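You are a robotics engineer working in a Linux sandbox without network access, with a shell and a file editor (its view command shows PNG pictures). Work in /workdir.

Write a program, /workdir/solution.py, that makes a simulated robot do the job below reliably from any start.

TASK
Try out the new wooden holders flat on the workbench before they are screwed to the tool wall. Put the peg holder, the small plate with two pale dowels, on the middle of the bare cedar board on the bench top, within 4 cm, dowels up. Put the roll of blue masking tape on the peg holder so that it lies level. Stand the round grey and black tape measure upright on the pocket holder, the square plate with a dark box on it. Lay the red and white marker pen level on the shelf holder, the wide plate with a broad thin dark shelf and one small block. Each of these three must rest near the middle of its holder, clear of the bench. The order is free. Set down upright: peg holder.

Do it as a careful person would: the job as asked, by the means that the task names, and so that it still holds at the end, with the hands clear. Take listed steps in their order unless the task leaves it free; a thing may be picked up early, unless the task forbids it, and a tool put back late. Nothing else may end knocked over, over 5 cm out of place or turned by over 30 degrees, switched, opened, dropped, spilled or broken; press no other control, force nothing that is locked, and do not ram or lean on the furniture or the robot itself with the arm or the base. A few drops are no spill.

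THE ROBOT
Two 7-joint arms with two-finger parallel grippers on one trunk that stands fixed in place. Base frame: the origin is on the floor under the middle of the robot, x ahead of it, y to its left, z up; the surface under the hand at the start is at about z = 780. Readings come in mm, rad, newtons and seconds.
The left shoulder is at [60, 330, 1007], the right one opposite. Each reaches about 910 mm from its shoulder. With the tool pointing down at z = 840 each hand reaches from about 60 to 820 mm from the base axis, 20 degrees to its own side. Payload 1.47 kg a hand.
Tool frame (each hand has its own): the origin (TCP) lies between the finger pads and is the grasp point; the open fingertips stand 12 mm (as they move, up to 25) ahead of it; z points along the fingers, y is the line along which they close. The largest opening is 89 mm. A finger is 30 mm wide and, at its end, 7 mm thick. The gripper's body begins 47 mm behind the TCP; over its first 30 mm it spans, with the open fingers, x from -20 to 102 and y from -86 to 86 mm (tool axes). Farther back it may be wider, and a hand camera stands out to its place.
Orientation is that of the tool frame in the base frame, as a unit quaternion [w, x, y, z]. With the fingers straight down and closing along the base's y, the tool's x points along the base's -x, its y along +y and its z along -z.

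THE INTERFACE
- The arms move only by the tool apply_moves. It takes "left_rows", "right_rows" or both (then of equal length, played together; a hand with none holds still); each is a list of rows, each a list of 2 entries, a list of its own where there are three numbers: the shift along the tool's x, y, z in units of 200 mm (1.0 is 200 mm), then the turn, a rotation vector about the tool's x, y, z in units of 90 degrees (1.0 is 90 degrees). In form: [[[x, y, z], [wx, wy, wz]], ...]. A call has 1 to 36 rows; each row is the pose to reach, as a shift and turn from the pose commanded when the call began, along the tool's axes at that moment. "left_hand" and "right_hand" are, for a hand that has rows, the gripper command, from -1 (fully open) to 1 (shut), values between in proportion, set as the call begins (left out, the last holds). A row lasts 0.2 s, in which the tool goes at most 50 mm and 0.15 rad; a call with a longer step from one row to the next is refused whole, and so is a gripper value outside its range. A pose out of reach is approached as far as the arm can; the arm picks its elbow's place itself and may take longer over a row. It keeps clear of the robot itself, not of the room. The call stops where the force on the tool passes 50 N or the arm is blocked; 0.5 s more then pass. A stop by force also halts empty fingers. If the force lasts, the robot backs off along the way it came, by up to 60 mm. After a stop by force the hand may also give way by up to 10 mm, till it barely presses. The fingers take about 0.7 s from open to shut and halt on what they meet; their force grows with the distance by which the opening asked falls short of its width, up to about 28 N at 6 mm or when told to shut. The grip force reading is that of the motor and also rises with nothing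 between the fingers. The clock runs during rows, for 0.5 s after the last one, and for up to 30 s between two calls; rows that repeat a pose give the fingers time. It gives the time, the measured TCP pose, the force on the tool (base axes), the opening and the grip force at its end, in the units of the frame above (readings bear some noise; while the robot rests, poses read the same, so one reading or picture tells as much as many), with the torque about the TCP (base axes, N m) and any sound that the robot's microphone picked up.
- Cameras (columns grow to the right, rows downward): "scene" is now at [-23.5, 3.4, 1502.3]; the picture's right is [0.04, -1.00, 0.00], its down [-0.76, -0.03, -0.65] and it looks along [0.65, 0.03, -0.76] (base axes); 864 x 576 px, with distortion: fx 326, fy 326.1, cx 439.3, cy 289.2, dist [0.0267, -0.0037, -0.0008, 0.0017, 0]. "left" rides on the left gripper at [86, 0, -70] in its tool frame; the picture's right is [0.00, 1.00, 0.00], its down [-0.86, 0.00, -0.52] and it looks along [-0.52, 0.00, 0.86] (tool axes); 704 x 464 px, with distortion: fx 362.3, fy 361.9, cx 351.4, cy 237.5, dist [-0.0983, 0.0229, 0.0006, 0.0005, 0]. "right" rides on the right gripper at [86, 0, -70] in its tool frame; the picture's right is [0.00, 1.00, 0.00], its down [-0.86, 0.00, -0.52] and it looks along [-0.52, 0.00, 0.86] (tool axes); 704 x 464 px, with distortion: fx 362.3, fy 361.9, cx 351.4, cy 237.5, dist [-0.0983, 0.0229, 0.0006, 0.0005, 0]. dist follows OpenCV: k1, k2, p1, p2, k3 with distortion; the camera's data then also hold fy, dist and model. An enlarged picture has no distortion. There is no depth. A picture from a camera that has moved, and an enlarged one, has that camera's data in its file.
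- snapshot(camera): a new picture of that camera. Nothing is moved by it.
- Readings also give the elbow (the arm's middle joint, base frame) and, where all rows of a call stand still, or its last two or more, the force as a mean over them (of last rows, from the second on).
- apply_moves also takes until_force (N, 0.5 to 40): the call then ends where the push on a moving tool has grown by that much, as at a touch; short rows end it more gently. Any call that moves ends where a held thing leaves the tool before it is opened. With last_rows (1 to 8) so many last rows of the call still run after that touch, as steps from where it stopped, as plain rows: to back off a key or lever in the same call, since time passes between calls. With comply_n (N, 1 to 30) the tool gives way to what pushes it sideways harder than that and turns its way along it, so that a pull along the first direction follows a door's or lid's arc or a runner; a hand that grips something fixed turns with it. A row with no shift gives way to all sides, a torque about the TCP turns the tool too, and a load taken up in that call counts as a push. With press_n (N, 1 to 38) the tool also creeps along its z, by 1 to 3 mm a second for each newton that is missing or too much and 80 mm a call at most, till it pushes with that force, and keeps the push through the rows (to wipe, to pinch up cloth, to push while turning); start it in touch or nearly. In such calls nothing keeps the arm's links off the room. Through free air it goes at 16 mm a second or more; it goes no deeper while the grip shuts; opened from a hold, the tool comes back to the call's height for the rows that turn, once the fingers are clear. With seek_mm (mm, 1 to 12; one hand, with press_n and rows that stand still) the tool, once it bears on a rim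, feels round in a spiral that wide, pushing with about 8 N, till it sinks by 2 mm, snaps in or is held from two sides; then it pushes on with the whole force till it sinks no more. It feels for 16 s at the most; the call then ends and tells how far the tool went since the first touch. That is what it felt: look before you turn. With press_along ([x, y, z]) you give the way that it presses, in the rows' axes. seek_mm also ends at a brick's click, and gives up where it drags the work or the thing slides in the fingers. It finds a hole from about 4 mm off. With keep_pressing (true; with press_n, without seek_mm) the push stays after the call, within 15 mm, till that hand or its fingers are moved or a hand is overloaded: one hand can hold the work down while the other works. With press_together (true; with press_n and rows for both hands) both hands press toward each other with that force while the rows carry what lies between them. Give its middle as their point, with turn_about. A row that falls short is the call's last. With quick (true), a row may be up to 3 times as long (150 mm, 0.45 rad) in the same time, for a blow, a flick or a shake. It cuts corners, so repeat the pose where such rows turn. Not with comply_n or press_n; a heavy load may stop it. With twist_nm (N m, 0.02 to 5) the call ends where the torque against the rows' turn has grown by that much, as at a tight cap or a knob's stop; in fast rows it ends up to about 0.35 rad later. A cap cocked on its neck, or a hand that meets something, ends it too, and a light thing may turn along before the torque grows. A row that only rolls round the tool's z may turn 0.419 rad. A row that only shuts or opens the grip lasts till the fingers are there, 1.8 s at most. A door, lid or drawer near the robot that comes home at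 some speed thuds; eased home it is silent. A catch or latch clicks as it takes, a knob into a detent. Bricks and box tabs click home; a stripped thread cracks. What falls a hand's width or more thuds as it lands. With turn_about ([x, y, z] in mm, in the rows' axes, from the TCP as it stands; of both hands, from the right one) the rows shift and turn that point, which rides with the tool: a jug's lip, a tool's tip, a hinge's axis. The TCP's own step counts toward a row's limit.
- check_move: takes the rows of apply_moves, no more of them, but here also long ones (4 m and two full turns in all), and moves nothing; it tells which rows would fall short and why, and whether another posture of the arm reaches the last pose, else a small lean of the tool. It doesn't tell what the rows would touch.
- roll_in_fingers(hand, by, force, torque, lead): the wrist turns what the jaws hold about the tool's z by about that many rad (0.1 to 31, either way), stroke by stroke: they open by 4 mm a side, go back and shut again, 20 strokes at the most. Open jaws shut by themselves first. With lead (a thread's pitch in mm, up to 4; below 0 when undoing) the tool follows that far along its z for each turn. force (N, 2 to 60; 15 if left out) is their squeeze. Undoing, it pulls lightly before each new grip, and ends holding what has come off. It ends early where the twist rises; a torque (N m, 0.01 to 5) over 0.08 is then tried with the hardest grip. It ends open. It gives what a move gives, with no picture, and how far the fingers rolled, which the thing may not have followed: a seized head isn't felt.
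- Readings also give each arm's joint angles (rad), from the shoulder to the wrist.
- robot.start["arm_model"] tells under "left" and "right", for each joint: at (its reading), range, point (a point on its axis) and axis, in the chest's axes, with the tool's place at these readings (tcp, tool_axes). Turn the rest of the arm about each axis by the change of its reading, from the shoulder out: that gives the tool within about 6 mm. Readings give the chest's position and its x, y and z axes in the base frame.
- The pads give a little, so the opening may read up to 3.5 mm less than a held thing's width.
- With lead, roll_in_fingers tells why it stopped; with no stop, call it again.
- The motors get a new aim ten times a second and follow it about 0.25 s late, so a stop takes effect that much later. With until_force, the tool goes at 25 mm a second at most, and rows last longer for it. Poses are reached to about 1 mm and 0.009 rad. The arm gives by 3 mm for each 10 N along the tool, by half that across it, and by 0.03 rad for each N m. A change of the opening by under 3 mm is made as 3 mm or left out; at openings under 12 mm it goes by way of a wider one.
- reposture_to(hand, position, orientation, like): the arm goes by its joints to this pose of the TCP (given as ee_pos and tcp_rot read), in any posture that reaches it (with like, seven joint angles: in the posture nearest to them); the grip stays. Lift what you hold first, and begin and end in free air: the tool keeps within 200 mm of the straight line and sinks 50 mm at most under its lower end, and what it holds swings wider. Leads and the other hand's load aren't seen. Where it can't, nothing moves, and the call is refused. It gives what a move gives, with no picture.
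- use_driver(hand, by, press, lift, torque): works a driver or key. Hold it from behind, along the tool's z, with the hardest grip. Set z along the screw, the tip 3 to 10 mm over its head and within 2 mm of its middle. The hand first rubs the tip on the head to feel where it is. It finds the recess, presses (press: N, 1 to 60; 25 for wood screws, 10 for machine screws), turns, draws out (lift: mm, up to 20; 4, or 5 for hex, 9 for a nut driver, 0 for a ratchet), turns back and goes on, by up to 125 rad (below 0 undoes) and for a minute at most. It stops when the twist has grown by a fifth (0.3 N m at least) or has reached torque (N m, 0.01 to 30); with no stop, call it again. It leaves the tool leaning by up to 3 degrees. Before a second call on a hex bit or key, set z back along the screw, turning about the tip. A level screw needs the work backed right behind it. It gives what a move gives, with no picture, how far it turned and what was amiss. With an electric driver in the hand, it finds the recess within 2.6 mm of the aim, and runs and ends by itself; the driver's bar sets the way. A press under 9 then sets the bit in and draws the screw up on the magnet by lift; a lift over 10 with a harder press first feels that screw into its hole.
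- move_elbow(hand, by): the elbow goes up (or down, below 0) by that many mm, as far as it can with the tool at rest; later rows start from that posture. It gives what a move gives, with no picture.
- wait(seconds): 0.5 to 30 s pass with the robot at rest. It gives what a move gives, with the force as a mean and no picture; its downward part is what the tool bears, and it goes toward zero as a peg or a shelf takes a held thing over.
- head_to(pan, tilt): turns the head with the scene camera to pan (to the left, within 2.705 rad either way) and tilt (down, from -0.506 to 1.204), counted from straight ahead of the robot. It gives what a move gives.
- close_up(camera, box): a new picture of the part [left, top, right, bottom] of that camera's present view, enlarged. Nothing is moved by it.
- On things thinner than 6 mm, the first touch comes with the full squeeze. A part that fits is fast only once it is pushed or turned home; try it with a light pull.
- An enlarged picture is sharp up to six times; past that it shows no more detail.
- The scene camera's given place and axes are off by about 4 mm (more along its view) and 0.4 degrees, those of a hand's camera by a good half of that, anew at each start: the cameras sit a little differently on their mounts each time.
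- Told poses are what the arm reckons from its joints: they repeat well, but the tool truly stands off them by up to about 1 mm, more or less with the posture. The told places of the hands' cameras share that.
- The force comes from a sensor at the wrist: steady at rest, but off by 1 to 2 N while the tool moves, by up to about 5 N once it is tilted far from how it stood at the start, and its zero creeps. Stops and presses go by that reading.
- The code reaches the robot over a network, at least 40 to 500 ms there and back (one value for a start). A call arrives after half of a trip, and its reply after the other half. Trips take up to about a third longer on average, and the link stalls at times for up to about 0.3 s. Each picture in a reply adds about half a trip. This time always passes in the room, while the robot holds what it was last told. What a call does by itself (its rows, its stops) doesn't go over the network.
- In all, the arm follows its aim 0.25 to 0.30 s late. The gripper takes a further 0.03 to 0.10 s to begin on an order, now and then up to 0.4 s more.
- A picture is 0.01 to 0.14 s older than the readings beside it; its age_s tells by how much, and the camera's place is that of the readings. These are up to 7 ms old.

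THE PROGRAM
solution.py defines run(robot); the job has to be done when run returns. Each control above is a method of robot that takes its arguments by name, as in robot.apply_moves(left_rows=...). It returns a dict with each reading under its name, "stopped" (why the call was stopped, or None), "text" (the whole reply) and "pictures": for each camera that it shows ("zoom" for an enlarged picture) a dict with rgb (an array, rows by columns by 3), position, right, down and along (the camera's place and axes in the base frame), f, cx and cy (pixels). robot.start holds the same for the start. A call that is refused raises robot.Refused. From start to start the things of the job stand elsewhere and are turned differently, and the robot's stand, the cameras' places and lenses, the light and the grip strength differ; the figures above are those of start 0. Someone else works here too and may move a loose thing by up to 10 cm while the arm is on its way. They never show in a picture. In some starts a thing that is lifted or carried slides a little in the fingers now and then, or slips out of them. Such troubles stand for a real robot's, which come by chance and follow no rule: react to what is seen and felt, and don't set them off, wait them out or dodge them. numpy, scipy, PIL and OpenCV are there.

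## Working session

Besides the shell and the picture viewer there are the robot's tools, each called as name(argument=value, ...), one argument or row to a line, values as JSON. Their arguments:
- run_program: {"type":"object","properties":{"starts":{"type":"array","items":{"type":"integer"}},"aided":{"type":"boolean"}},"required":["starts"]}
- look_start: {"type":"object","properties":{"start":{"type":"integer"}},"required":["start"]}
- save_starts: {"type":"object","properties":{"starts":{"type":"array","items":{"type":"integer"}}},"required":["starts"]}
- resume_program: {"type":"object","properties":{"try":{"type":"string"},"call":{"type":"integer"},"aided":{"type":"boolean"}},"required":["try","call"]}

Start 0 reads:
clock: 0.0
left_ee_pos: [396.0, 240.0, 1078.9]
left_tcp_rot: [0.0, 0.0, 1.0, 0.0]
left_ft_force: [0.0, 0.0, 0.0]
left_moment: [0.0, 0.0, 0.0]
left_finger_gap: 89.0
left_finger_force: 0.0
left_joint angles: [0.925, -0.522, -0.499, 2.138, -0.243, 1.473, -2.634]
left_elbow: [16.0, 429.9, 1284.0]
right_ee_pos: [388.3, -48.3, 1123.1]
right_tcp_rot: [0.0, 0.0, 1.0, -0.001]
right_ft_force: [0.0, 0.0, 0.0]
right_moment: [0.0, 0.0, 0.0]
right_finger_gap: 89.0
right_finger_force: 0.0
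right_joint angles: [0.641, -0.136, 0.061, 1.742, 0.007, 1.538, -2.44]
right_elbow: [68.0, -319.9, 1304.0]
chest position: [0.1, -0.1, 1007.0]
chest axes: [[1.0, -0.0002, 0.0], [0.0002, 1.0, 0.0], [0.0, 0.0, 1.0]]
head pan, tilt: [0.044, 0.859]
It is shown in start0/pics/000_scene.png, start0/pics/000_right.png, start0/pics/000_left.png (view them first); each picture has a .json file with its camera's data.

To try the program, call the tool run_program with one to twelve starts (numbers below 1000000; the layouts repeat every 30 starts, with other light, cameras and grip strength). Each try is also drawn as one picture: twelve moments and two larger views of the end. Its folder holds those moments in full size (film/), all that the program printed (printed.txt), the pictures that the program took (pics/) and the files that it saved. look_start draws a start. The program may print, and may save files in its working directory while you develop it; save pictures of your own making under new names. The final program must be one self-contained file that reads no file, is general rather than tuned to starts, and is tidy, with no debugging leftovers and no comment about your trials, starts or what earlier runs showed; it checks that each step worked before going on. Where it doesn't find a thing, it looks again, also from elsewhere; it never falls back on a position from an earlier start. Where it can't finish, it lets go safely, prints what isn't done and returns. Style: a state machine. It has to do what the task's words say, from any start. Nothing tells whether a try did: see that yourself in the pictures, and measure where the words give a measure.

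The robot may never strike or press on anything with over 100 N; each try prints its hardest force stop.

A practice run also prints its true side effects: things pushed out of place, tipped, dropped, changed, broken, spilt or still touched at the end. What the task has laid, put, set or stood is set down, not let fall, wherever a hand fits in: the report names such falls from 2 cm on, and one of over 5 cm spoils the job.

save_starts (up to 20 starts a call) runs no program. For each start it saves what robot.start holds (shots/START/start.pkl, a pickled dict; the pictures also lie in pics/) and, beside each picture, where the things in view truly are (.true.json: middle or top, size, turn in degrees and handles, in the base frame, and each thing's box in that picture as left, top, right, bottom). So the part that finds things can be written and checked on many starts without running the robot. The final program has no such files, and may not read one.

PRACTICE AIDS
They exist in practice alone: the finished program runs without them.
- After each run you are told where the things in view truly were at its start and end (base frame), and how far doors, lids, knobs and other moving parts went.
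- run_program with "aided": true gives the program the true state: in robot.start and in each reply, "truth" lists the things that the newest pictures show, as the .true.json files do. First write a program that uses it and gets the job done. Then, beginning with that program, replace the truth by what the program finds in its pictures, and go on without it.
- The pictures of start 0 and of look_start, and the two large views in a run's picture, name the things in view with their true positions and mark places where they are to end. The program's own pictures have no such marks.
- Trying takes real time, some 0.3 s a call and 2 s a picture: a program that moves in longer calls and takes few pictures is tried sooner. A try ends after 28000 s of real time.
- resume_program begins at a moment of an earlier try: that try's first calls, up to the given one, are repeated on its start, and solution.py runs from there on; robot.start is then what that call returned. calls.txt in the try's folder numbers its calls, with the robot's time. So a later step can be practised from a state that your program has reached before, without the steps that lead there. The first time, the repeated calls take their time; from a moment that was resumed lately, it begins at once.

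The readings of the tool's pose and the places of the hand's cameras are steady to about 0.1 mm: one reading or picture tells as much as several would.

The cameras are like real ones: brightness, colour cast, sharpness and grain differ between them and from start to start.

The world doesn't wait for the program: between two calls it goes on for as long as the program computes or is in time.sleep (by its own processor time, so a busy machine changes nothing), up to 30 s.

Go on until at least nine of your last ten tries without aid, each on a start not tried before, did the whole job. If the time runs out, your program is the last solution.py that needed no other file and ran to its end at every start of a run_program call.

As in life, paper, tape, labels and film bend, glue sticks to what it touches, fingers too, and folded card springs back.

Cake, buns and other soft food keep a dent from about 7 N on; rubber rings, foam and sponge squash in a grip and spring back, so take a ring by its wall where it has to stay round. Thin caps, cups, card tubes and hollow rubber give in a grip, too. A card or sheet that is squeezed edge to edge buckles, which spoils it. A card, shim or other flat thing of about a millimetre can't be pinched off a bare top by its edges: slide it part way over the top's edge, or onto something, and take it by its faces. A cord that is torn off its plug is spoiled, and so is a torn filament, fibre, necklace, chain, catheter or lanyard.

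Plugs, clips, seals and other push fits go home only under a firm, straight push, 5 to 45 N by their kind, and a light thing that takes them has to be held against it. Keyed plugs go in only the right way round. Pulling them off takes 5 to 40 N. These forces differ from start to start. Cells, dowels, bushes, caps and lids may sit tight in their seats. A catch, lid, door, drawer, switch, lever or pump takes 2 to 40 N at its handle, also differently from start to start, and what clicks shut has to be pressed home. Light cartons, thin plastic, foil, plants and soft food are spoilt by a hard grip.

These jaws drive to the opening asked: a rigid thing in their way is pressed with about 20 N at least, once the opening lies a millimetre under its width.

```bash
cd /workdir; ls -laR . | head -50; cat start0/pics/*.json; nproc; free -g; python3 -c "import cv2, scipy, numpy; print(cv2.__version__, scipy.__version__, numpy.__version__)"; pip list 2>/dev/null
```

```text
.:
total 16
drwxr-xr-x  4 agent agent 4096 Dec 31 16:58 .
drwxr-xr-x 22 root  root  4096 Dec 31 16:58 ..
drwxr-xr-x  2 agent agent 4096 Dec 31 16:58 pics
drwxr-xr-x  3 agent agent 4096 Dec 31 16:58 start0

./pics:
total 8
drwxr-xr-x 2 agent agent 4096 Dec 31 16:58 .
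drwxr-xr-x 4 agent agent 4096 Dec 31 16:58 ..

./start0:
total 12
drwxr-xr-x 3 agent agent 4096 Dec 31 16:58 .
drwxr-xr-x 4 agent agent 4096 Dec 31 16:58 ..
drwxr-xr-x 2 agent agent 4096 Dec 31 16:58 pics

./start0/pics:
total 1616
drwxr-xr-x 2 agent agent   4096 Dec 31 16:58 .
drwxr-xr-x 3 agent agent   4096 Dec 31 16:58 ..
-rw-r--r-- 1 agent agent    271 Jan  1  1970 000_left.json
-rw-r--r-- 1 agent agent 428031 Jan  1  1970 000_left.png
-rw-r--r-- 1 agent agent    273 Jan  1  1970 000_right.json
-rw-r--r-- 1 agent agent 505059 Jan  1  1970 000_right.png
-rw-r--r-- 1 agent agent    271 Jan  1  1970 000_scene.json
-rw-r--r-- 1 agent agent 693140 Jan  1  1970 000_scene.png
{"position": [310.0, 240.7, 1148.5], "right": [0.0004, 1.0, -0.0003], "down": [0.8554, -0.0002, 0.518], "along": [0.518, -0.0005, -0.8554], "f": 362.3, "cx": 351.4, "cy": 237.5, "fy": 361.9, "dist": [-0.0983, 0.0229, 0.0006, 0.0005, 0], "model": "radial", "age_s": 0.026}{"position": [301.7, -49.2, 1193.2], "right": [-0.0001, 1.0, -0.0009], "down": [0.8558, 0.0006, 0.5174], "along": [0.5174, -0.0007, -0.8558], "f": 362.3, "cx": 351.4, "cy": 237.5, "fy": 361.9, "dist": [-0.0983, 0.0229, 0.0006, 0.0005, 0], "model": "radial", "age_s": 0.041}{"position": [-23.5, 3.4, 1502.3], "right": [0.044, -0.999, 0.0], "down": [-0.7565, -0.0333, -0.6531], "along": [0.6525, 0.0287, -0.7572], "f": 326.0, "cx": 439.3, "cy": 289.2, "fy": 326.1, "dist": [0.0267, -0.0037, -0.0008, 0.0017, 0], "model": "radial", "age_s": 0.041}2
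               total        used        free      shared  buff/cache   available
Mem:               3           0           3           0           0           3
Swap:              0           0           0
4.12.0 1.16.1 2.3.5
```

View /workdir/start0/pics/000_scene.png

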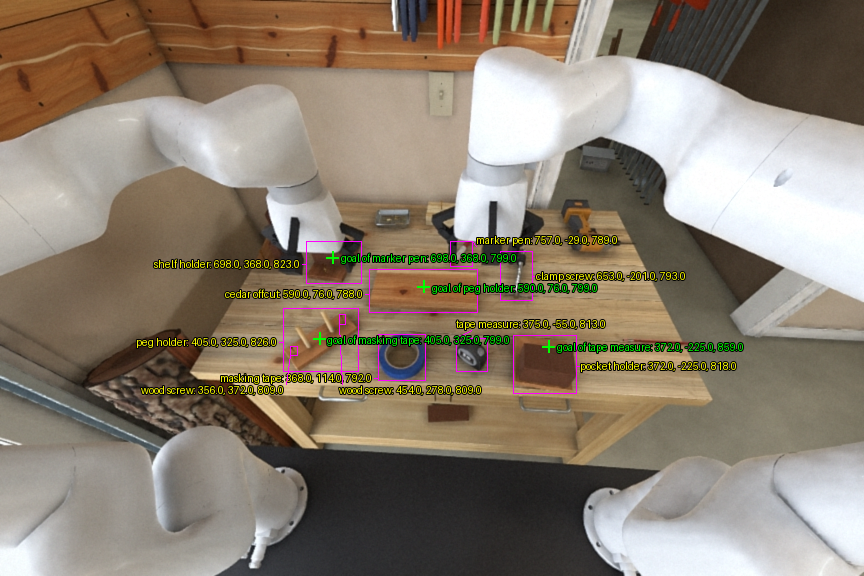

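View /workdir/start0/pics/000_right.png

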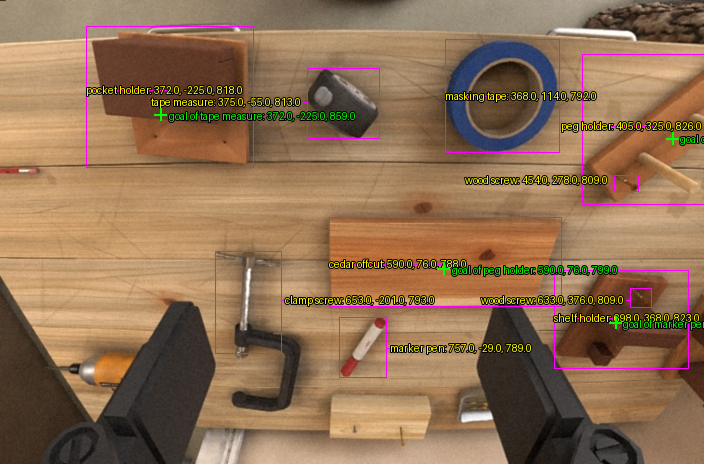

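View /workdir/start0/pics/000_left.png

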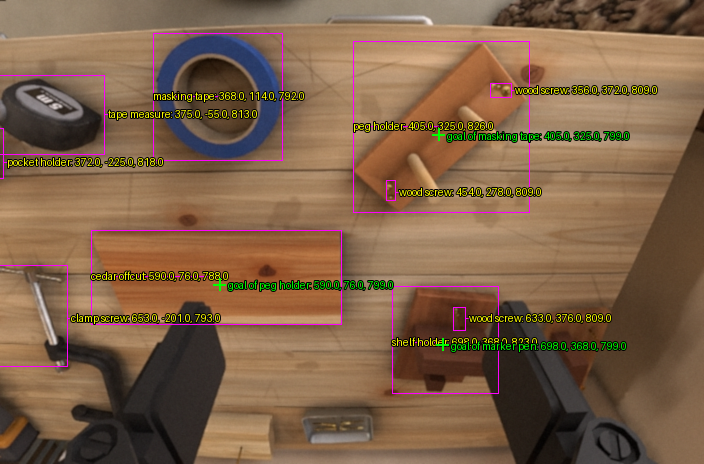

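save_starts(
  starts=[0,1,2,3,4,5,6,7,8,9,10,11,12,13,14,15,16,17,18,19],
)

```text
shots/0: start.pkl, pics/000_scene.true.json, pics/000_right.true.json, pics/000_left.true.json
shots/1: start.pkl, pics/000_scene.true.json, pics/000_right.true.json, pics/000_left.true.json
shots/2: start.pkl, pics/000_scene.true.json, pics/000_right.true.json, pics/000_left.true.json
shots/3: start.pkl, pics/000_scene.true.json, pics/000_right.true.json, pics/000_left.true.json
shots/4: start.pkl, pics/000_scene.true.json, pics/000_right.true.json, pics/000_left.true.json
shots/5: start.pkl, pics/000_scene.true.json, pics/000_right.true.json, pics/000_left.true.json
shots/6: start.pkl, pics/000_scene.true.json, pics/000_right.true.json, pics/000_left.true.json
shots/7: start.pkl, pics/000_scene.true.json, pics/000_right.true.json, pics/000_left.true.json
shots/8: start.pkl, pics/000_scene.true.json, pics/000_right.true.json, pics/000_left.true.json
shots/9: start.pkl, pics/000_scene.true.json, pics/000_right.true.json, pics/000_left.true.json
shots/10: start.pkl, pics/000_scene.true.json, pics/000_right.true.json, pics/000_left.true.json
shots/11: start.pkl, pics/000_scene.true.json, pics/000_right.true.json, pics/000_left.true.json
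shots/12: start.pkl, pics/000_scene.true.json, pics/000_right.true.json, pics/000_left.true.json
shots/13: start.pkl, pics/000_scene.true.json, pics/000_right.true.json, pics/000_left.true.json
shots/14: start.pkl, pics/000_scene.true.json, pics/000_right.true.json, pics/000_left.true.json
shots/15: start.pkl, pics/000_scene.true.json, pics/000_right.true.json, pics/000_left.true.json
shots/16: start.pkl, pics/000_scene.true.json, pics/000_right.true.json, pics/000_left.true.json
shots/17: start.pkl, pics/000_scene.true.json, pics/000_right.true.json, pics/000_left.true.json
shots/18: start.pkl, pics/000_scene.true.json, pics/000_right.true.json, pics/000_left.true.json
shots/19: start.pkl, pics/000_scene.true.json, pics/000_right.true.json, pics/000_left.true.json
```

```bash
cd /workdir; ls -R shots/0; python3 -m json.tool shots/0/pics/000_scene.true.json | tr -d ' \n' | sed 's/},/},\n/g'; echo; cat shots/0/pics/000_right.true.json; python3 -c "
import pickle
d=pickle.load(open('shots/0/start.pkl','rb'))
for k,v in d.items():
    if k=='pictures':
        for c,p in v.items(): print(c,{a:(b if a!='rgb' else b.shape) for a,b in p.items()})
    else: print(repr(k),repr(v))
"
```

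```text
shots/0:
pics
start.pkl

shots/0/pics:
000_left.json
000_left.png
000_left.true.json
000_right.json
000_right.png
000_right.true.json
000_scene.json
000_scene.png
000_scene.true.json
{"time_s":0.0,"things":[{"name":"pegholder","centre":[405.0,325.0,826.0],"size":[170.0,70.0,92.0],"yaw":-44.0,"tilt":0,"foot_top_z":[780.0,872.0],"box":[283,308,358,371]},
{"name":"cedaroffcut","centre":[590.0,76.0,788.0],"size":[300.0,138.0,16.0],"yaw":-90.0,"tilt":0,"foot_top_z":[780.0,796.0],"box":[369,269,477,312]},
{"name":"maskingtape","centre":[368.0,114.0,792.0],"size":[112.0,112.0,25.0],"yaw":-21.0,"tilt":0,"foot_top_z":[780.0,805.0],"box":[378,334,425,380]},
{"name":"tapemeasure","centre":[375.0,-55.0,813.0],"size":[72.0,32.0,67.0],"yaw":-126.0,"tilt":1,"foot_top_z":[780.0,847.0],"box":[456,338,487,371]},
{"name":"pocketholder","centre":[372.0,-225.0,818.0],"size":[130.0,130.0,76.0],"yaw":-96.0,"tilt":0,"foot_top_z":[780.0,856.0],"box":[513,335,576,393]},
{"name":"markerpen","centre":[757.0,-29.0,789.0],"size":[135.0,20.0,18.0],"yaw":-25.0,"tilt":0,"foot_top_z":[780.0,798.0],"box":[450,241,472,266]},
{"name":"shelfholder","centre":[698.0,368.0,823.0],"size":[110.0,170.0,86.0],"yaw":83.0,"tilt":0,"foot_top_z":[780.0,866.0],"box":[306,241,361,283]},
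{"name":"woodscrew","centre":[454.0,278.0,809.0],"size":[9.0,9.0,42.0],"yaw":-7.0,"tilt":0,"foot_top_z":[788.0,830.0],"box":[339,314,345,324]},
{"name":"woodscrew","centre":[356.0,372.0,809.0],"size":[9.0,9.0,42.0],"yaw":-44.0,"tilt":0,"foot_top_z":[788.0,830.0],"box":[290,346,297,355]},
{"name":"woodscrew","centre":[633.0,376.0,809.0],"size":[9.0,9.0,42.0],"yaw":83.0,"tilt":0,"foot_top_z":[788.0,830.0]},
{"name":"clampscrew","centre":[653.0,-201.0,793.0],"handles":[[573.0,-212.0,793.0]],"moves":"turns","axis":[0.98,-0.21,0.0],"pivot":[766.0,-225.0,793.0],"now":-0.0,"shut_open":[0.0,360.0],"box":[500,251,532,300]}]}
{"time_s": 0.0, "things": [{"name": "peg holder", "centre": [405.0, 325.0, 826.0], "size": [170.0, 70.0, 92.0], "yaw": -44.0, "tilt": 0, "foot_top_z": [780.0, 872.0], "box": [582, 54, 722, 204]}, {"name": "cedar offcut", "centre": [590.0, 76.0, 788.0], "size": [300.0, 138.0, 16.0], "yaw": -90.0, "tilt": 0, "foot_top_z": [780.0, 796.0], "box": [329, 217, 561, 306]}, {"name": "masking tape", "centre": [368.0, 114.0, 792.0], "size": [112.0, 112.0, 25.0], "yaw": -21.0, "tilt": 0, "foot_top_z": [780.0, 805.0], "box": [445, 39, 559, 152]}, {"name": "tape measure", "centre": [375.0, -55.0, 813.0], "size": [72.0, 32.0, 67.0], "yaw": -126.0, "tilt": 1, "foot_top_z": [780.0, 847.0], "box": [307, 68, 379, 138]}, {"name": "pocket holder", "centre": [372.0, -225.0, 818.0], "size": [130.0, 130.0, 76.0], "yaw": -96.0, "tilt": 0, "foot_top_z": [780.0, 856.0], "box": [86, 26, 253, 167]}, {"name": "marker pen", "centre": [757.0, -29.0, 789.0], "size": [135.0, 20.0, 18.0], "yaw": -25.0, "tilt": 0, "foot_top_z": [780.0, 798.0], "box": [339, 317, 386, 377]}, {"name": "shelf holder", "centre": [698.0, 368.0, 823.0], "size": [110.0, 170.0, 86.0], "yaw": 83.0, "tilt": 0, "foot_top_z":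 [780.0, 866.0], "box": [554, 270, 688, 368]}, {"name": "wood screw", "centre": [454.0, 278.0, 809.0], "size": [9.0, 9.0, 42.0], "yaw": -7.0, "tilt": 0, "foot_top_z": [788.0, 830.0], "box": [614, 175, 638, 191]}, {"name": "wood screw", "centre": [356.0, 372.0, 809.0], "size": [9.0, 9.0, 42.0], "yaw": -44.0, "tilt": 0, "foot_top_z": [788.0, 830.0]}, {"name": "wood screw", "centre": [633.0, 376.0, 809.0], "size": [9.0, 9.0, 42.0], "yaw": 83.0, "tilt": 0, "foot_top_z": [788.0, 830.0], "box": [630, 288, 651, 307]}, {"name": "clamp screw", "centre": [653.0, -201.0, 793.0], "handles": [[573.0, -212.0, 793.0]], "moves": "turns", "axis": [0.98, -0.21, 0.0], "pivot": [766.0, -225.0, 793.0], "now": -0.0, "shut_open": [0.0, 360.0], "box": [215, 251, 281, 353]}]}'stopped' None
'text' 'clock: 0.0\nleft_ee_pos: [396.0, 240.0, 1078.9]\nleft_tcp_rot: [0.0, 0.0, 1.0, 0.0]\nleft_ft_force: [0.0, 0.0, 0.0]\nleft_moment: [0.0, 0.0, 0.0]\nleft_finger_gap: 89.0\nleft_finger_force: 0.0\nleft_joint angles: [0.925, -0.522, -0.499, 2.138, -0.243, 1.473, -2.634]\nleft_elbow: [16.0, 429.9, 1284.0]\nright_ee_pos: [388.3, -48.3, 1123.1]\nright_tcp_rot: [0.0, 0.0, 1.0, -0.001]\nright_ft_force: [0.0, 0.0, 0.0]\nright_moment: [0.0, 0.0, 0.0]\nright_finger_gap: 89.0\nright_finger_force: 0.0\nright_joint angles: [0.641, -0.136, 0.061, 1.742, 0.007, 1.538, -2.44]\nright_elbow: [68.0, -319.9, 1304.0]\nchest position: [0.1, -0.1, 1007.0]\nchest axes: [[1.0, -0.0002, 0.0], [0.0002, 1.0, 0.0], [0.0, 0.0, 1.0]]\nhead pan, tilt: [0.044, 0.859]'
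'clock' 0.0
'left_ee_pos' [396.0, 240.0, 1078.9]
'left_tcp_rot' [0.0, 0.0, 1.0, 0.0]
'left_ft_force' [0.0, 0.0, 0.0]
'left_moment' [0.0, 0.0, 0.0]
'left_finger_gap' 89.0
'left_finger_force' 0.0
'left_joint angles' [0.925, -0.522, -0.499, 2.138, -0.243, 1.473, -2.634]
'left_elbow' [16.0, 429.9, 1284.0]
'right_ee_pos' [388.3, -48.3, 1123.1]
'right_tcp_rot' [0.0, 0.0, 1.0, -0.001]
'right_ft_force' [0.0, 0.0, 0.0]
'right_moment' [0.0, 0.0, 0.0]
'right_finger_gap' 89.0
'right_finger_force' 0.0
'right_joint angles' [0.641, -0.136, 0.061, 1.742, 0.007, 1.538, -2.44]
'right_elbow' [68.0, -319.9, 1304.0]
'chest position' [0.1, -0.1, 1007.0]
'chest axes' [[1.0, -0.0002, 0.0], [0.0002, 1.0, 0.0], [0.0, 0.0, 1.0]]
'head pan, tilt' [0.044, 0.859]
scene {'position': array([ -23.5,    3.4, 1502.3]), 'right': array([ 0.044, -0.999,  0.   ]), 'down': array([-0.7565, -0.0333, -0.6531]), 'along': array([ 0.6525,  0.0287, -0.7572]), 'f': 326.0, 'cx': 439.3, 'cy': 289.2, 'fy': 326.1, 'dist': array([ 0.0267, -0.0037, -0.0008,  0.0017,  0.    ]), 'model': 'radial', 'age_s': 0.041, 'rgb': (576, 864, 3)}
right {'position': array([ 301.7,  -49.2, 1193.2]), 'right': array([-1.e-04,  1.e+00, -9.e-04]), 'down': array([8.558e-01, 6.000e-04, 5.174e-01]), 'along': array([ 5.174e-01, -7.000e-04, -8.558e-01]), 'f': 362.3, 'cx': 351.4, 'cy': 237.5, 'fy': 361.9, 'dist': array([-0.0983,  0.0229,  0.0006,  0.0005,  0.    ]), 'model': 'radial', 'age_s': 0.041, 'rgb': (464, 704, 3)}
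left {'position': array([ 310. ,  240.7, 1148.5]), 'right': array([ 4.e-04,  1.e+00, -3.e-04]), 'down': array([ 8.554e-01, -2.000e-04,  5.180e-01]), 'along': array([ 5.180e-01, -5.000e-04, -8.554e-01]), 'f': 362.3, 'cx': 351.4, 'cy': 237.5, 'fy': 361.9, 'dist': array([-0.0983,  0.0229,  0.0006,  0.0005,  0.    ]), 'model': 'radial', 'age_s': 0.026, 'rgb': (464, 704, 3)}
'arm_model' {'left': {'at': [0.92433, -0.52238, -0.49864, 2.13838, -0.24173, 1.47376, -2.63423], 'range': [[-3.05433, 3.05433], [-2.02458, 2.05949], [-3.05433, 3.05433], [-0.05236, 3.15905], [-3.05433, 3.05433], [-1.65806, 3.10669], [-3.05433, 3.05433]], 'point': [[60.0, 330.0, 0.0], [60.0, 330.0, 0.0], [-28.1, 446.7, 253.9], [16.0, 429.9, 276.9], [329.4, 277.1, 318.8], [329.4, 277.1, 318.8], [395.9, 240.1, 221.8]], 'axis': [[0.0, 0.0, -1.0], [0.7982, 0.6024, 0.0], [0.3006, -0.3983, -0.8666], [0.4513, 0.8599, -0.2386], [-0.87, 0.4835, 0.0964], [0.4857, 0.8741, -0.0003], [-0.0003, 0.0005, 1.0]], 'slides': [False, False, False, False, False, False, False], 'tcp': [395.9, 240.0, 72.0], 'tool_axes': [[-1.0, -0.0001, -0.0003], [-0.0001, 1.0, -0.0005], [0.0003, -0.0005, -1.0]]}, 'right': {'at': [0.64123, -0.13683, 0.06196, 1.74166, 0.00768, 1.53746, -2.43997], 'range': [[-3.05433, 3.05433], [-2.02458, 2.05949], [-3.05433, 3.05433], [-0.05236, 3.15905], [-3.05433, 3.05433], [-1.65806, 3.10669], [-3.05433, 3.05433]], 'point': [[60.0, -330.0, 0.0], [60.0, -330.0, 0.0], [28.0, -353.9, 290.3], [67.6, -320.3, 297.4], [330.5, -96.9, 363.1], [330.5, -96.9, 363.1], [388.5, -47.9, 266.1]], 'axis': [[0.0, 0.0, 1.0], [-0.5982, 0.8013, 0.0], [-0.1094, -0.0816, 0.9906], [-0.6462, 0.7631, -0.0084], [0.7629, 0.6456, -0.0343], [-0.646, 0.7633, -0.0008], [-0.0002, -0.0012, -1.0]], 'slides': [False, False, False, False, False, False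, False], 'tcp': [388.5, -48.1, 116.3], 'tool_axes': [[-1.0, -0.0006, 0.0002], [-0.0006, 1.0, -0.0012], [-0.0002, -0.0012, -1.0]]}}
```

View /workdir/shots/0/pics/000_scene.png

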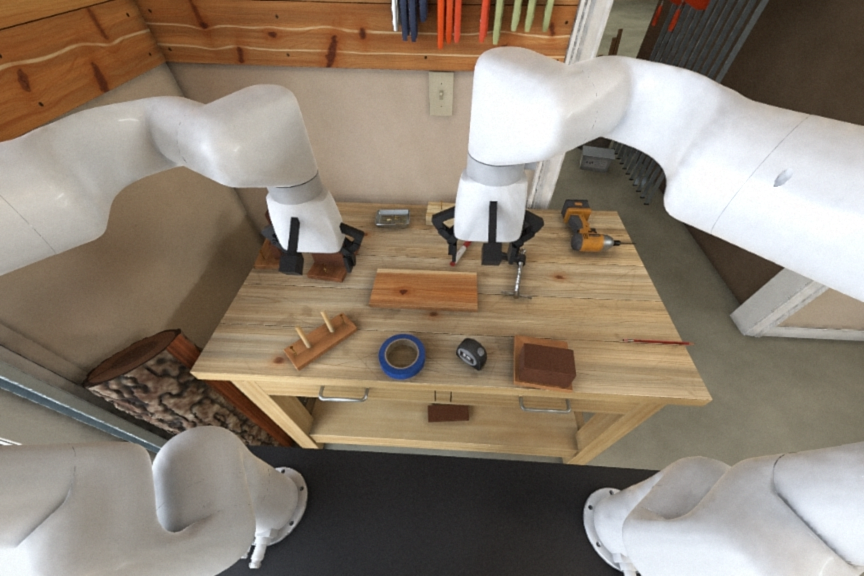

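```bash
cd /workdir; cat > lay.py <<'E'
import json,pickle,glob,sys
for s in range(20):
    d=pickle.load(open(f'shots/{s}/start.pkl','rb'))
    T={}
    for c in ('scene','left','right'):
        for t in json.load(open(f'shots/{s}/pics/000_{c}.true.json'))['things']:
            T[(t['name'],tuple(t['centre']))]=t
    print('==',s,d['left_ee_pos'],d['right_ee_pos'],d['head pan, tilt'],d['chest position'],d['left_tcp_rot'],d['right_tcp_rot'])
    for k,t in sorted(T.items()):
        if 'screw' in t['name']: continue
        print('   ',t['name'],[int(x) for x in t['centre']],[int(x) for x in t.get('size',[])],t.get('yaw'),t.get('tilt'),t.get('foot_top_z'))
E
python3 lay.py
```

```text
== 0 [396.0, 240.0, 1078.9] [388.3, -48.3, 1123.1] [0.044, 0.859] [0.1, -0.1, 1007.0] [0.0, 0.0, 1.0, 0.0] [0.0, 0.0, 1.0, -0.001]
    cedar offcut [590, 76, 788] [300, 138, 16] -90.0 0 [780.0, 796.0]
    marker pen [757, -29, 789] [135, 20, 18] -25.0 0 [780.0, 798.0]
    masking tape [368, 114, 792] [112, 112, 25] -21.0 0 [780.0, 805.0]
    peg holder [405, 325, 826] [170, 70, 92] -44.0 0 [780.0, 872.0]
    pocket holder [372, -225, 818] [130, 130, 76] -96.0 0 [780.0, 856.0]
    shelf holder [698, 368, 823] [110, 170, 86] 83.0 0 [780.0, 866.0]
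    tape measure [375, -55, 813] [72, 32, 67] -126.0 1 [780.0, 847.0]
== 1 [456.7, 278.9, 1038.1] [382.2, -84.7, 1083.4] [0.145, 0.819] [-0.0, 0.0, 1006.9] [-0.001, 0.002, 1.0, 0.002] [0.0, 0.0, 1.0, 0.0]
    cedar offcut [564, -2, 788] [300, 138, 16] -87.0 0 [780.0, 796.0]
    clamp holder [707, 525, 825] [85, 200, 91] -84.0 0 [780.0, 871.0]
    left bench drawer [525, 272, 645] [] None None None
    marker pen [724, -12, 789] [135, 20, 18] -81.0 0 [780.0, 798.0]
    masking tape [389, 19, 792] [112, 112, 25] -172.0 0 [780.0, 805.0]
    peg holder [372, 210, 826] [170, 70, 92] 89.0 0 [780.0, 872.0]
    pocket holder [419, -319, 818] [130, 130, 76] -32.0 0 [780.0, 856.0]
    shelf holder [496, 356, 823] [110, 170, 86] -9.0 0 [780.0, 866.0]
    tape measure [416, -146, 813] [72, 32, 67] -156.0 1 [780.0, 847.0]
== 2 [373.4, 273.4, 1076.7] [381.5, -89.1, 1096.6] [0.157, 1.047] [-0.3, 0.1, 1007.0] [0.0, 0.0, 1.0, 0.0] [0.0, 0.0, 1.0, 0.0]
    cedar offcut [570, 46, 788] [300, 138, 16] -91.0 0 [780.0, 796.0]
    marker pen [699, 242, 789] [135, 20, 18] 160.0 0 [780.0, 798.0]
    masking tape [355, 50, 792] [112, 112, 25] -90.0 0 [780.0, 805.0]
    peg holder [353, 206, 826] [170, 70, 92] -86.0 0 [780.0, 872.0]
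    pocket holder [490, -348, 818] [130, 130, 76] 73.0 0 [780.0, 856.0]
    shelf holder [464, 440, 823] [110, 170, 86] -64.0 0 [780.0, 866.0]
    tape measure [383, -130, 813] [72, 32, 67] -58.0 1 [780.0, 847.0]
== 3 [486.2, 374.6, 1059.7] [454.1, -87.7, 1051.3] [-0.023, 0.805] [-0.0, -0.1, 1006.9] [0.0, 0.001, 1.0, 0.0] [0.0, 0.0, 1.0, 0.0]
    cedar offcut [559, 20, 788] [300, 138, 16] -77.0 0 [780.0, 796.0]
    clamp holder [723, 575, 825] [85, 200, 91] -84.0 0 [780.0, 871.0]
    clamp pad [735, -220, 793] [] None None None
    left bench drawer [525, 322, 645] [] None None None
    marker pen [742, 71, 789] [135, 20, 18] 12.0 0 [780.0, 798.0]
    masking tape [373, 100, 792] [112, 112, 25] -90.0 0 [780.0, 805.0]
    peg holder [453, 248, 826] [170, 70, 92] -10.0 0 [780.0, 872.0]
    pocket holder [488, -275, 818] [130, 130, 76] 156.0 0 [780.0, 856.0]
    shelf holder [668, 323, 823] [110, 170, 86] 41.0 0 [780.0, 866.0]
    tape measure [339, -42, 813] [72, 32, 67] -96.0 1 [780.0, 847.0]
== 4 [360.5, 290.1, 1131.8] [385.2, -71.1, 1123.4] [0.201, 1.002] [0.1, -0.0, 1007.0] [0.0, 0.0, 1.0, 0.0] [0.0, 0.001, 1.0, 0.0]
    cedar offcut [650, 286, 788] [300, 138, 16] 175.0 0 [780.0, 796.0]
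    marker pen [863, -30, 789] [135, 20, 18] -89.0 0 [780.0, 798.0]
    masking tape [418, 66, 792] [112, 112, 25] -1.0 0 [780.0, 805.0]
    peg holder [339, 251, 826] [170, 70, 92] 84.0 0 [780.0, 872.0]
    pocket holder [377, -217, 818] [130, 130, 76] -100.0 0 [780.0, 856.0]
    shelf holder [497, 497, 823] [110, 170, 86] 40.0 0 [780.0, 866.0]
    tape measure [436, -84, 813] [72, 32, 67] -26.0 1 [780.0, 847.0]
== 5 [363.5, 286.7, 1096.8] [389.6, -40.9, 1054.3] [0.178, 0.949] [0.0, -0.1, 1007.2] [0.0, 0.0, 1.0, 0.0] [0.001, 0.001, 1.0, 0.0]
    cedar offcut [625, 99, 788] [300, 138, 16] -80.0 0 [780.0, 796.0]
    marker pen [815, 340, 789] [135, 20, 18] 106.0 0 [780.0, 798.0]
    masking tape [439, 164, 792] [112, 112, 25] -145.0 0 [780.0, 805.0]
    peg holder [420, 325, 826] [170, 70, 92] 165.0 0 [780.0, 872.0]
    pocket holder [486, -274, 818] [130, 130, 76] 42.0 0 [780.0, 856.0]
    shelf holder [690, 425, 823] [110, 170, 86] -180.0 0 [780.0, 866.0]
    tape measure [413, 16, 813] [72, 32, 67] -175.0 1 [780.0, 847.0]
== 6 [430.5, 168.2, 1055.1] [414.8, -206.1, 1058.8] [-0.258, 0.855] [0.1, -0.1, 1007.1] [0.0, 0.0, 1.0, 0.0] [0.001, 0.001, 1.0, 0.001]
    cedar offcut [651, 34, 788] [300, 138, 16] -175.0 0 [780.0, 796.0]
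    left bench drawer [525, 222, 645] [] None None None
    marker pen [719, 198, 789] [135, 20, 18] -92.0 0 [780.0, 798.0]
    masking tape [404, -75, 792] [112, 112, 25] -6.0 0 [780.0, 805.0]
    peg holder [397, 137, 826] [170, 70, 92] -102.0 0 [780.0, 872.0]
    pocket holder [561, -458, 818] [130, 130, 76] 80.0 0 [780.0, 856.0]
    right bench drawer [525, -303, 645] [] None None None
    shelf holder [565, 245, 823] [110, 170, 86] 178.0 0 [780.0, 866.0]
    tape measure [469, -195, 813] [72, 32, 67] 50.0 1 [780.0, 847.0]
== 7 [398.1, 235.1, 1100.7] [433.8, -161.3, 1031.2] [0.171, 1.035] [0.1, 0.0, 1007.0] [0.001, 0.001, 1.0, -0.001] [0.0, 0.001, 1.0, 0.0]
    cedar offcut [645, -15, 788] [300, 138, 16] -95.0 0 [780.0, 796.0]
    marker pen [828, -27, 789] [135, 20, 18] -96.0 0 [780.0, 798.0]
    masking tape [468, 2, 792] [112, 112, 25] -99.0 0 [780.0, 805.0]
    peg holder [424, 204, 826] [170, 70, 92] -97.0 0 [780.0, 872.0]
    pencil [500, -530, 784] [172, 8, 8] -90.0 9 [779.0, 788.0]
    pocket holder [512, -346, 818] [130, 130, 76] -102.0 0 [780.0, 856.0]
    right bench drawer [575, -253, 645] [] None None None
    shelf holder [549, 442, 823] [110, 170, 86] 100.0 0 [780.0, 866.0]
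    tape measure [404, -123, 813] [72, 32, 67] 4.0 1 [780.0, 847.0]
== 8 [361.3, 151.0, 1082.8] [359.1, -155.9, 1135.2] [0.019, 0.888] [-0.0, 0.2, 1007.2] [0.001, 0.001, 1.0, 0.001] [0.0, 0.0, 1.0, 0.0]
    cedar offcut [607, -101, 788] [300, 138, 16] -87.0 0 [780.0, 796.0]
    marker pen [689, 101, 789] [135, 20, 18] 165.0 0 [780.0, 798.0]
    masking tape [365, -29, 792] [112, 112, 25] -17.0 0 [780.0, 805.0]
    peg holder [370, 102, 826] [170, 70, 92] 176.0 0 [780.0, 872.0]
    pocket holder [381, -352, 818] [130, 130, 76] 32.0 0 [780.0, 856.0]
    shelf holder [490, 312, 823] [110, 170, 86] -51.0 0 [780.0, 866.0]
    tape measure [400, -156, 813] [72, 32, 67] 148.0 1 [780.0, 847.0]
== 9 [383.8, 258.4, 1081.5] [381.8, -87.2, 1137.1] [-0.04, 0.974] [-0.2, 0.1, 1007.0] [0.0, 0.0, 1.0, 0.001] [0.0, 0.0, 1.0, 0.0]
    cedar offcut [597, -33, 788] [300, 138, 16] 102.0 0 [780.0, 796.0]
    marker pen [800, 244, 789] [135, 20, 18] -78.0 0 [780.0, 798.0]
    masking tape [409, 50, 792] [112, 112, 25] -90.0 0 [780.0, 805.0]
    peg holder [425, 235, 826] [170, 70, 92] -70.0 0 [780.0, 872.0]
    pocket holder [478, -290, 818] [130, 130, 76] -5.0 0 [780.0, 856.0]
    shelf holder [625, 304, 823] [110, 170, 86] 113.0 0 [780.0, 866.0]
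    tape measure [438, -119, 813] [72, 32, 67] -1.0 1 [780.0, 847.0]
== 10 [400.9, 231.6, 1080.0] [371.5, -123.6, 1131.3] [-0.127, 0.883] [-0.0, 0.0, 1007.1] [0.001, 0.0, 1.0, 0.0] [0.0, 0.001, 1.0, 0.0]
    cedar offcut [565, -50, 788] [300, 138, 16] -84.0 0 [780.0, 796.0]
    left bench drawer [475, 222, 645] [] None None None
    marker pen [766, -41, 789] [135, 20, 18] -16.0 0 [780.0, 798.0]
    masking tape [385, 35, 792] [112, 112, 25] -174.0 0 [780.0, 805.0]
    peg holder [325, 204, 826] [170, 70, 92] 116.0 0 [780.0, 872.0]
    pocket holder [376, -324, 818] [130, 130, 76] -28.0 0 [780.0, 856.0]
    shelf holder [587, 304, 823] [110, 170, 86] 126.0 0 [780.0, 866.0]
    tape measure [338, -112, 813] [72, 32, 67] 11.0 1 [780.0, 847.0]
== 11 [435.7, 156.9, 1035.3] [367.5, -135.7, 1132.2] [-0.227, 0.908] [0.0, 0.1, 1007.1] [0.0, -0.002, 1.0, -0.001] [0.001, 0.0, 1.0, 0.001]
    cedar offcut [534, -82, 788] [300, 138, 16] 93.0 0 [780.0, 796.0]
    left bench drawer [475, 222, 645] [] None None None
    marker pen [653, 156, 789] [135, 20, 18] -64.0 0 [780.0, 798.0]
    masking tape [332, -29, 792] [112, 112, 25] -63.0 0 [780.0, 805.0]
    peg holder [329, 183, 826] [170, 70, 92] -96.0 0 [780.0, 872.0]
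    pocket holder [450, -376, 818] [130, 130, 76] -114.0 0 [780.0, 856.0]
    shelf holder [484, 313, 823] [110, 170, 86] -81.0 0 [780.0, 866.0]
    tape measure [373, -198, 813] [72, 32, 67] -144.0 1 [780.0, 847.0]
== 12 [366.2, 139.3, 1076.4] [377.1, -104.5, 1126.3] [-0.11, 1.065] [-0.1, -0.0, 1006.8] [0.0, 0.0, 1.0, 0.0] [0.0, 0.0, 1.0, 0.0]
    cedar offcut [579, -20, 788] [300, 138, 16] -90.0 0 [780.0, 796.0]
    marker pen [770, -168, 789] [135, 20, 18] -168.0 0 [780.0, 798.0]
    masking tape [440, 57, 792] [112, 112, 25] 90.0 0 [780.0, 805.0]
    peg holder [421, 242, 826] [170, 70, 92] -105.0 0 [780.0, 872.0]
    pocket holder [342, -305, 818] [130, 130, 76] -153.0 0 [780.0, 856.0]
    shelf holder [685, 285, 823] [110, 170, 86] -111.0 0 [780.0, 866.0]
    tape measure [417, -114, 813] [72, 32, 67] -128.0 1 [780.0, 847.0]
== 13 [337.0, 200.2, 1135.0] [379.0, -99.5, 1111.6] [-0.035, 0.794] [-0.0, -0.1, 1007.0] [0.0, 0.0, 1.0, 0.001] [0.0, 0.001, 1.0, 0.001]
    cedar offcut [640, -25, 788] [300, 138, 16] -90.0 0 [780.0, 796.0]
    marker pen [822, -71, 789] [135, 20, 18] -149.0 0 [780.0, 798.0]
    masking tape [422, 20, 792] [112, 112, 25] 2.0 0 [780.0, 805.0]
    peg holder [440, 172, 826] [170, 70, 92] -146.0 0 [780.0, 872.0]
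    pocket holder [459, -287, 818] [130, 130, 76] -93.0 0 [780.0, 856.0]
    shelf holder [526, 384, 823] [110, 170, 86] 109.0 0 [780.0, 866.0]
    tape measure [465, -147, 813] [72, 32, 67] -122.0 1 [780.0, 847.0]
== 14 [288.8, 659.4, 1058.9] [460.0, -51.4, 1133.2] [0.201, 0.925] [0.1, -0.0, 1006.9] [0.001, 0.002, 1.0, -0.001] [0.0, 0.0, 1.0, 0.0]
    cedar offcut [635, 48, 788] [300, 138, 16] 106.0 0 [780.0, 796.0]
    marker pen [822, 145, 789] [135, 20, 18] -138.0 0 [780.0, 798.0]
    masking tape [363, 63, 792] [112, 112, 25] -22.0 0 [780.0, 805.0]
    peg holder [373, 261, 826] [170, 70, 92] 5.0 0 [780.0, 872.0]
    pocket holder [415, -250, 818] [130, 130, 76] 39.0 0 [780.0, 856.0]
    shelf holder [481, 384, 823] [110, 170, 86] -89.0 0 [780.0, 866.0]
    tape measure [386, -67, 813] [72, 32, 67] -64.0 1 [780.0, 847.0]
== 15 [433.5, 163.7, 1047.3] [329.8, -211.0, 1126.3] [-0.115, 0.984] [-0.1, 0.1, 1007.2] [0.002, 0.001, 1.0, 0.001] [0.0, 0.0, 1.0, 0.001]
    cedar offcut [617, -70, 788] [300, 138, 16] -90.0 0 [780.0, 796.0]
    left bench drawer [525, 172, 645] [] None None None
    marker pen [766, -168, 789] [135, 20, 18] -43.0 0 [780.0, 798.0]
    masking tape [399, -54, 792] [112, 112, 25] 158.0 0 [780.0, 805.0]
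    peg holder [379, 106, 826] [170, 70, 92] 156.0 0 [780.0, 872.0]
    pocket holder [415, -437, 818] [130, 130, 76] -153.0 0 [780.0, 856.0]
    shelf holder [527, 381, 823] [110, 170, 86] 23.0 0 [780.0, 866.0]
    tape measure [338, -187, 813] [72, 32, 67] -96.0 1 [780.0, 847.0]
== 16 [406.8, 357.1, 1084.8] [483.7, -88.8, 1136.3] [0.115, 1.037] [0.0, -0.1, 1006.9] [0.0, 0.0, 1.0, 0.0] [0.0, 0.0, 1.0, 0.0]
    cedar offcut [556, 30, 788] [300, 138, 16] -90.0 0 [780.0, 796.0]
    marker pen [750, 171, 789] [135, 20, 18] -78.0 0 [780.0, 798.0]
    masking tape [401, 76, 792] [112, 112, 25] -69.0 0 [780.0, 805.0]
    peg holder [366, 250, 826] [170, 70, 92] -90.0 0 [780.0, 872.0]
    pocket holder [409, -318, 818] [130, 130, 76] -99.0 0 [780.0, 856.0]
    shelf holder [414, 475, 823] [110, 170, 86] -174.0 0 [780.0, 866.0]
    tape measure [389, -88, 813] [72, 32, 67] -176.0 1 [780.0, 847.0]
== 17 [341.6, 191.3, 1114.4] [377.0, -104.8, 1132.7] [0.099, 0.939] [0.0, 0.0, 1007.0] [0.0, 0.0, 1.0, 0.0] [-0.001, 0.0, 1.0, 0.0]
    cedar offcut [497, -60, 788] [300, 138, 16] -88.0 0 [780.0, 796.0]
    marker pen [681, 227, 789] [135, 20, 18] -88.0 0 [780.0, 798.0]
    masking tape [322, 6, 792] [112, 112, 25] 123.0 0 [780.0, 805.0]
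    peg holder [310, 200, 826] [170, 70, 92] -90.0 0 [780.0, 872.0]
    pocket holder [417, -344, 818] [130, 130, 76] 21.0 0 [780.0, 856.0]
    shelf holder [325, 401, 823] [110, 170, 86] -87.0 0 [780.0, 866.0]
    tape measure [353, -145, 813] [72, 32, 67] -121.0 1 [780.0, 847.0]
== 18 [360.3, 290.3, 1139.5] [387.9, -52.5, 1074.1] [-0.04, 1.065] [-0.1, 0.1, 1007.0] [0.0, 0.0, 1.0, 0.0] [0.0, 0.0, 1.0, 0.0]
    cedar offcut [540, 28, 788] [300, 138, 16] -90.0 0 [780.0, 796.0]
    marker pen [730, 218, 789] [135, 20, 18] -69.0 0 [780.0, 798.0]
    masking tape [377, 68, 792] [112, 112, 25] 153.0 0 [780.0, 805.0]
    peg holder [339, 282, 826] [170, 70, 92] 127.0 0 [780.0, 872.0]
    pocket holder [441, -279, 818] [130, 130, 76] -155.0 0 [780.0, 856.0]
    shelf holder [591, 344, 823] [110, 170, 86] -98.0 0 [780.0, 866.0]
    tape measure [290, -108, 813] [72, 32, 67] -141.0 1 [780.0, 847.0]
== 19 [401.0, 231.6, 1042.5] [380.3, -92.3, 1080.9] [0.161, 0.899] [0.0, -0.1, 1007.0] [0.0, 0.0, 1.0, 0.0] [0.0, 0.0, 1.0, 0.0]
    cedar offcut [590, -15, 788] [300, 138, 16] -90.0 0 [780.0, 796.0]
    left bench drawer [525, 272, 645] [] None None None
    marker pen [762, -70, 789] [135, 20, 18] -46.0 0 [780.0, 798.0]
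    masking tape [433, 8, 792] [112, 112, 25] 93.0 0 [780.0, 805.0]
    peg holder [355, 184, 826] [170, 70, 92] 114.0 0 [780.0, 872.0]
    pocket holder [402, -294, 818] [130, 130, 76] -14.0 0 [780.0, 856.0]
    shelf holder [525, 423, 823] [110, 170, 86] 7.0 0 [780.0, 866.0]
    tape measure [350, -156, 813] [72, 32, 67] 165.0 1 [780.0, 847.0]
```

```bash
cd /workdir; mkdir -p v; python3 -c "
import cv2,numpy as np
for k in range(2):
    ims=[]
    for s in range(k*10,k*10+10):
        im=cv2.imread(f'shots/{s}/pics/000_scene.png')[150:460,150:760]
        im=im.copy();cv2.putText(im,str(s),(5,25),0,0.9,(0,255,255),2)
        ims.append(im)
    ims+= [ims[0]*0]*2
    cv2.imwrite(f'v/m{k}.png',np.vstack([np.hstack(ims[i*3:i*3+3]) for i in range(4)]))
"
```

```text
(no output)
```

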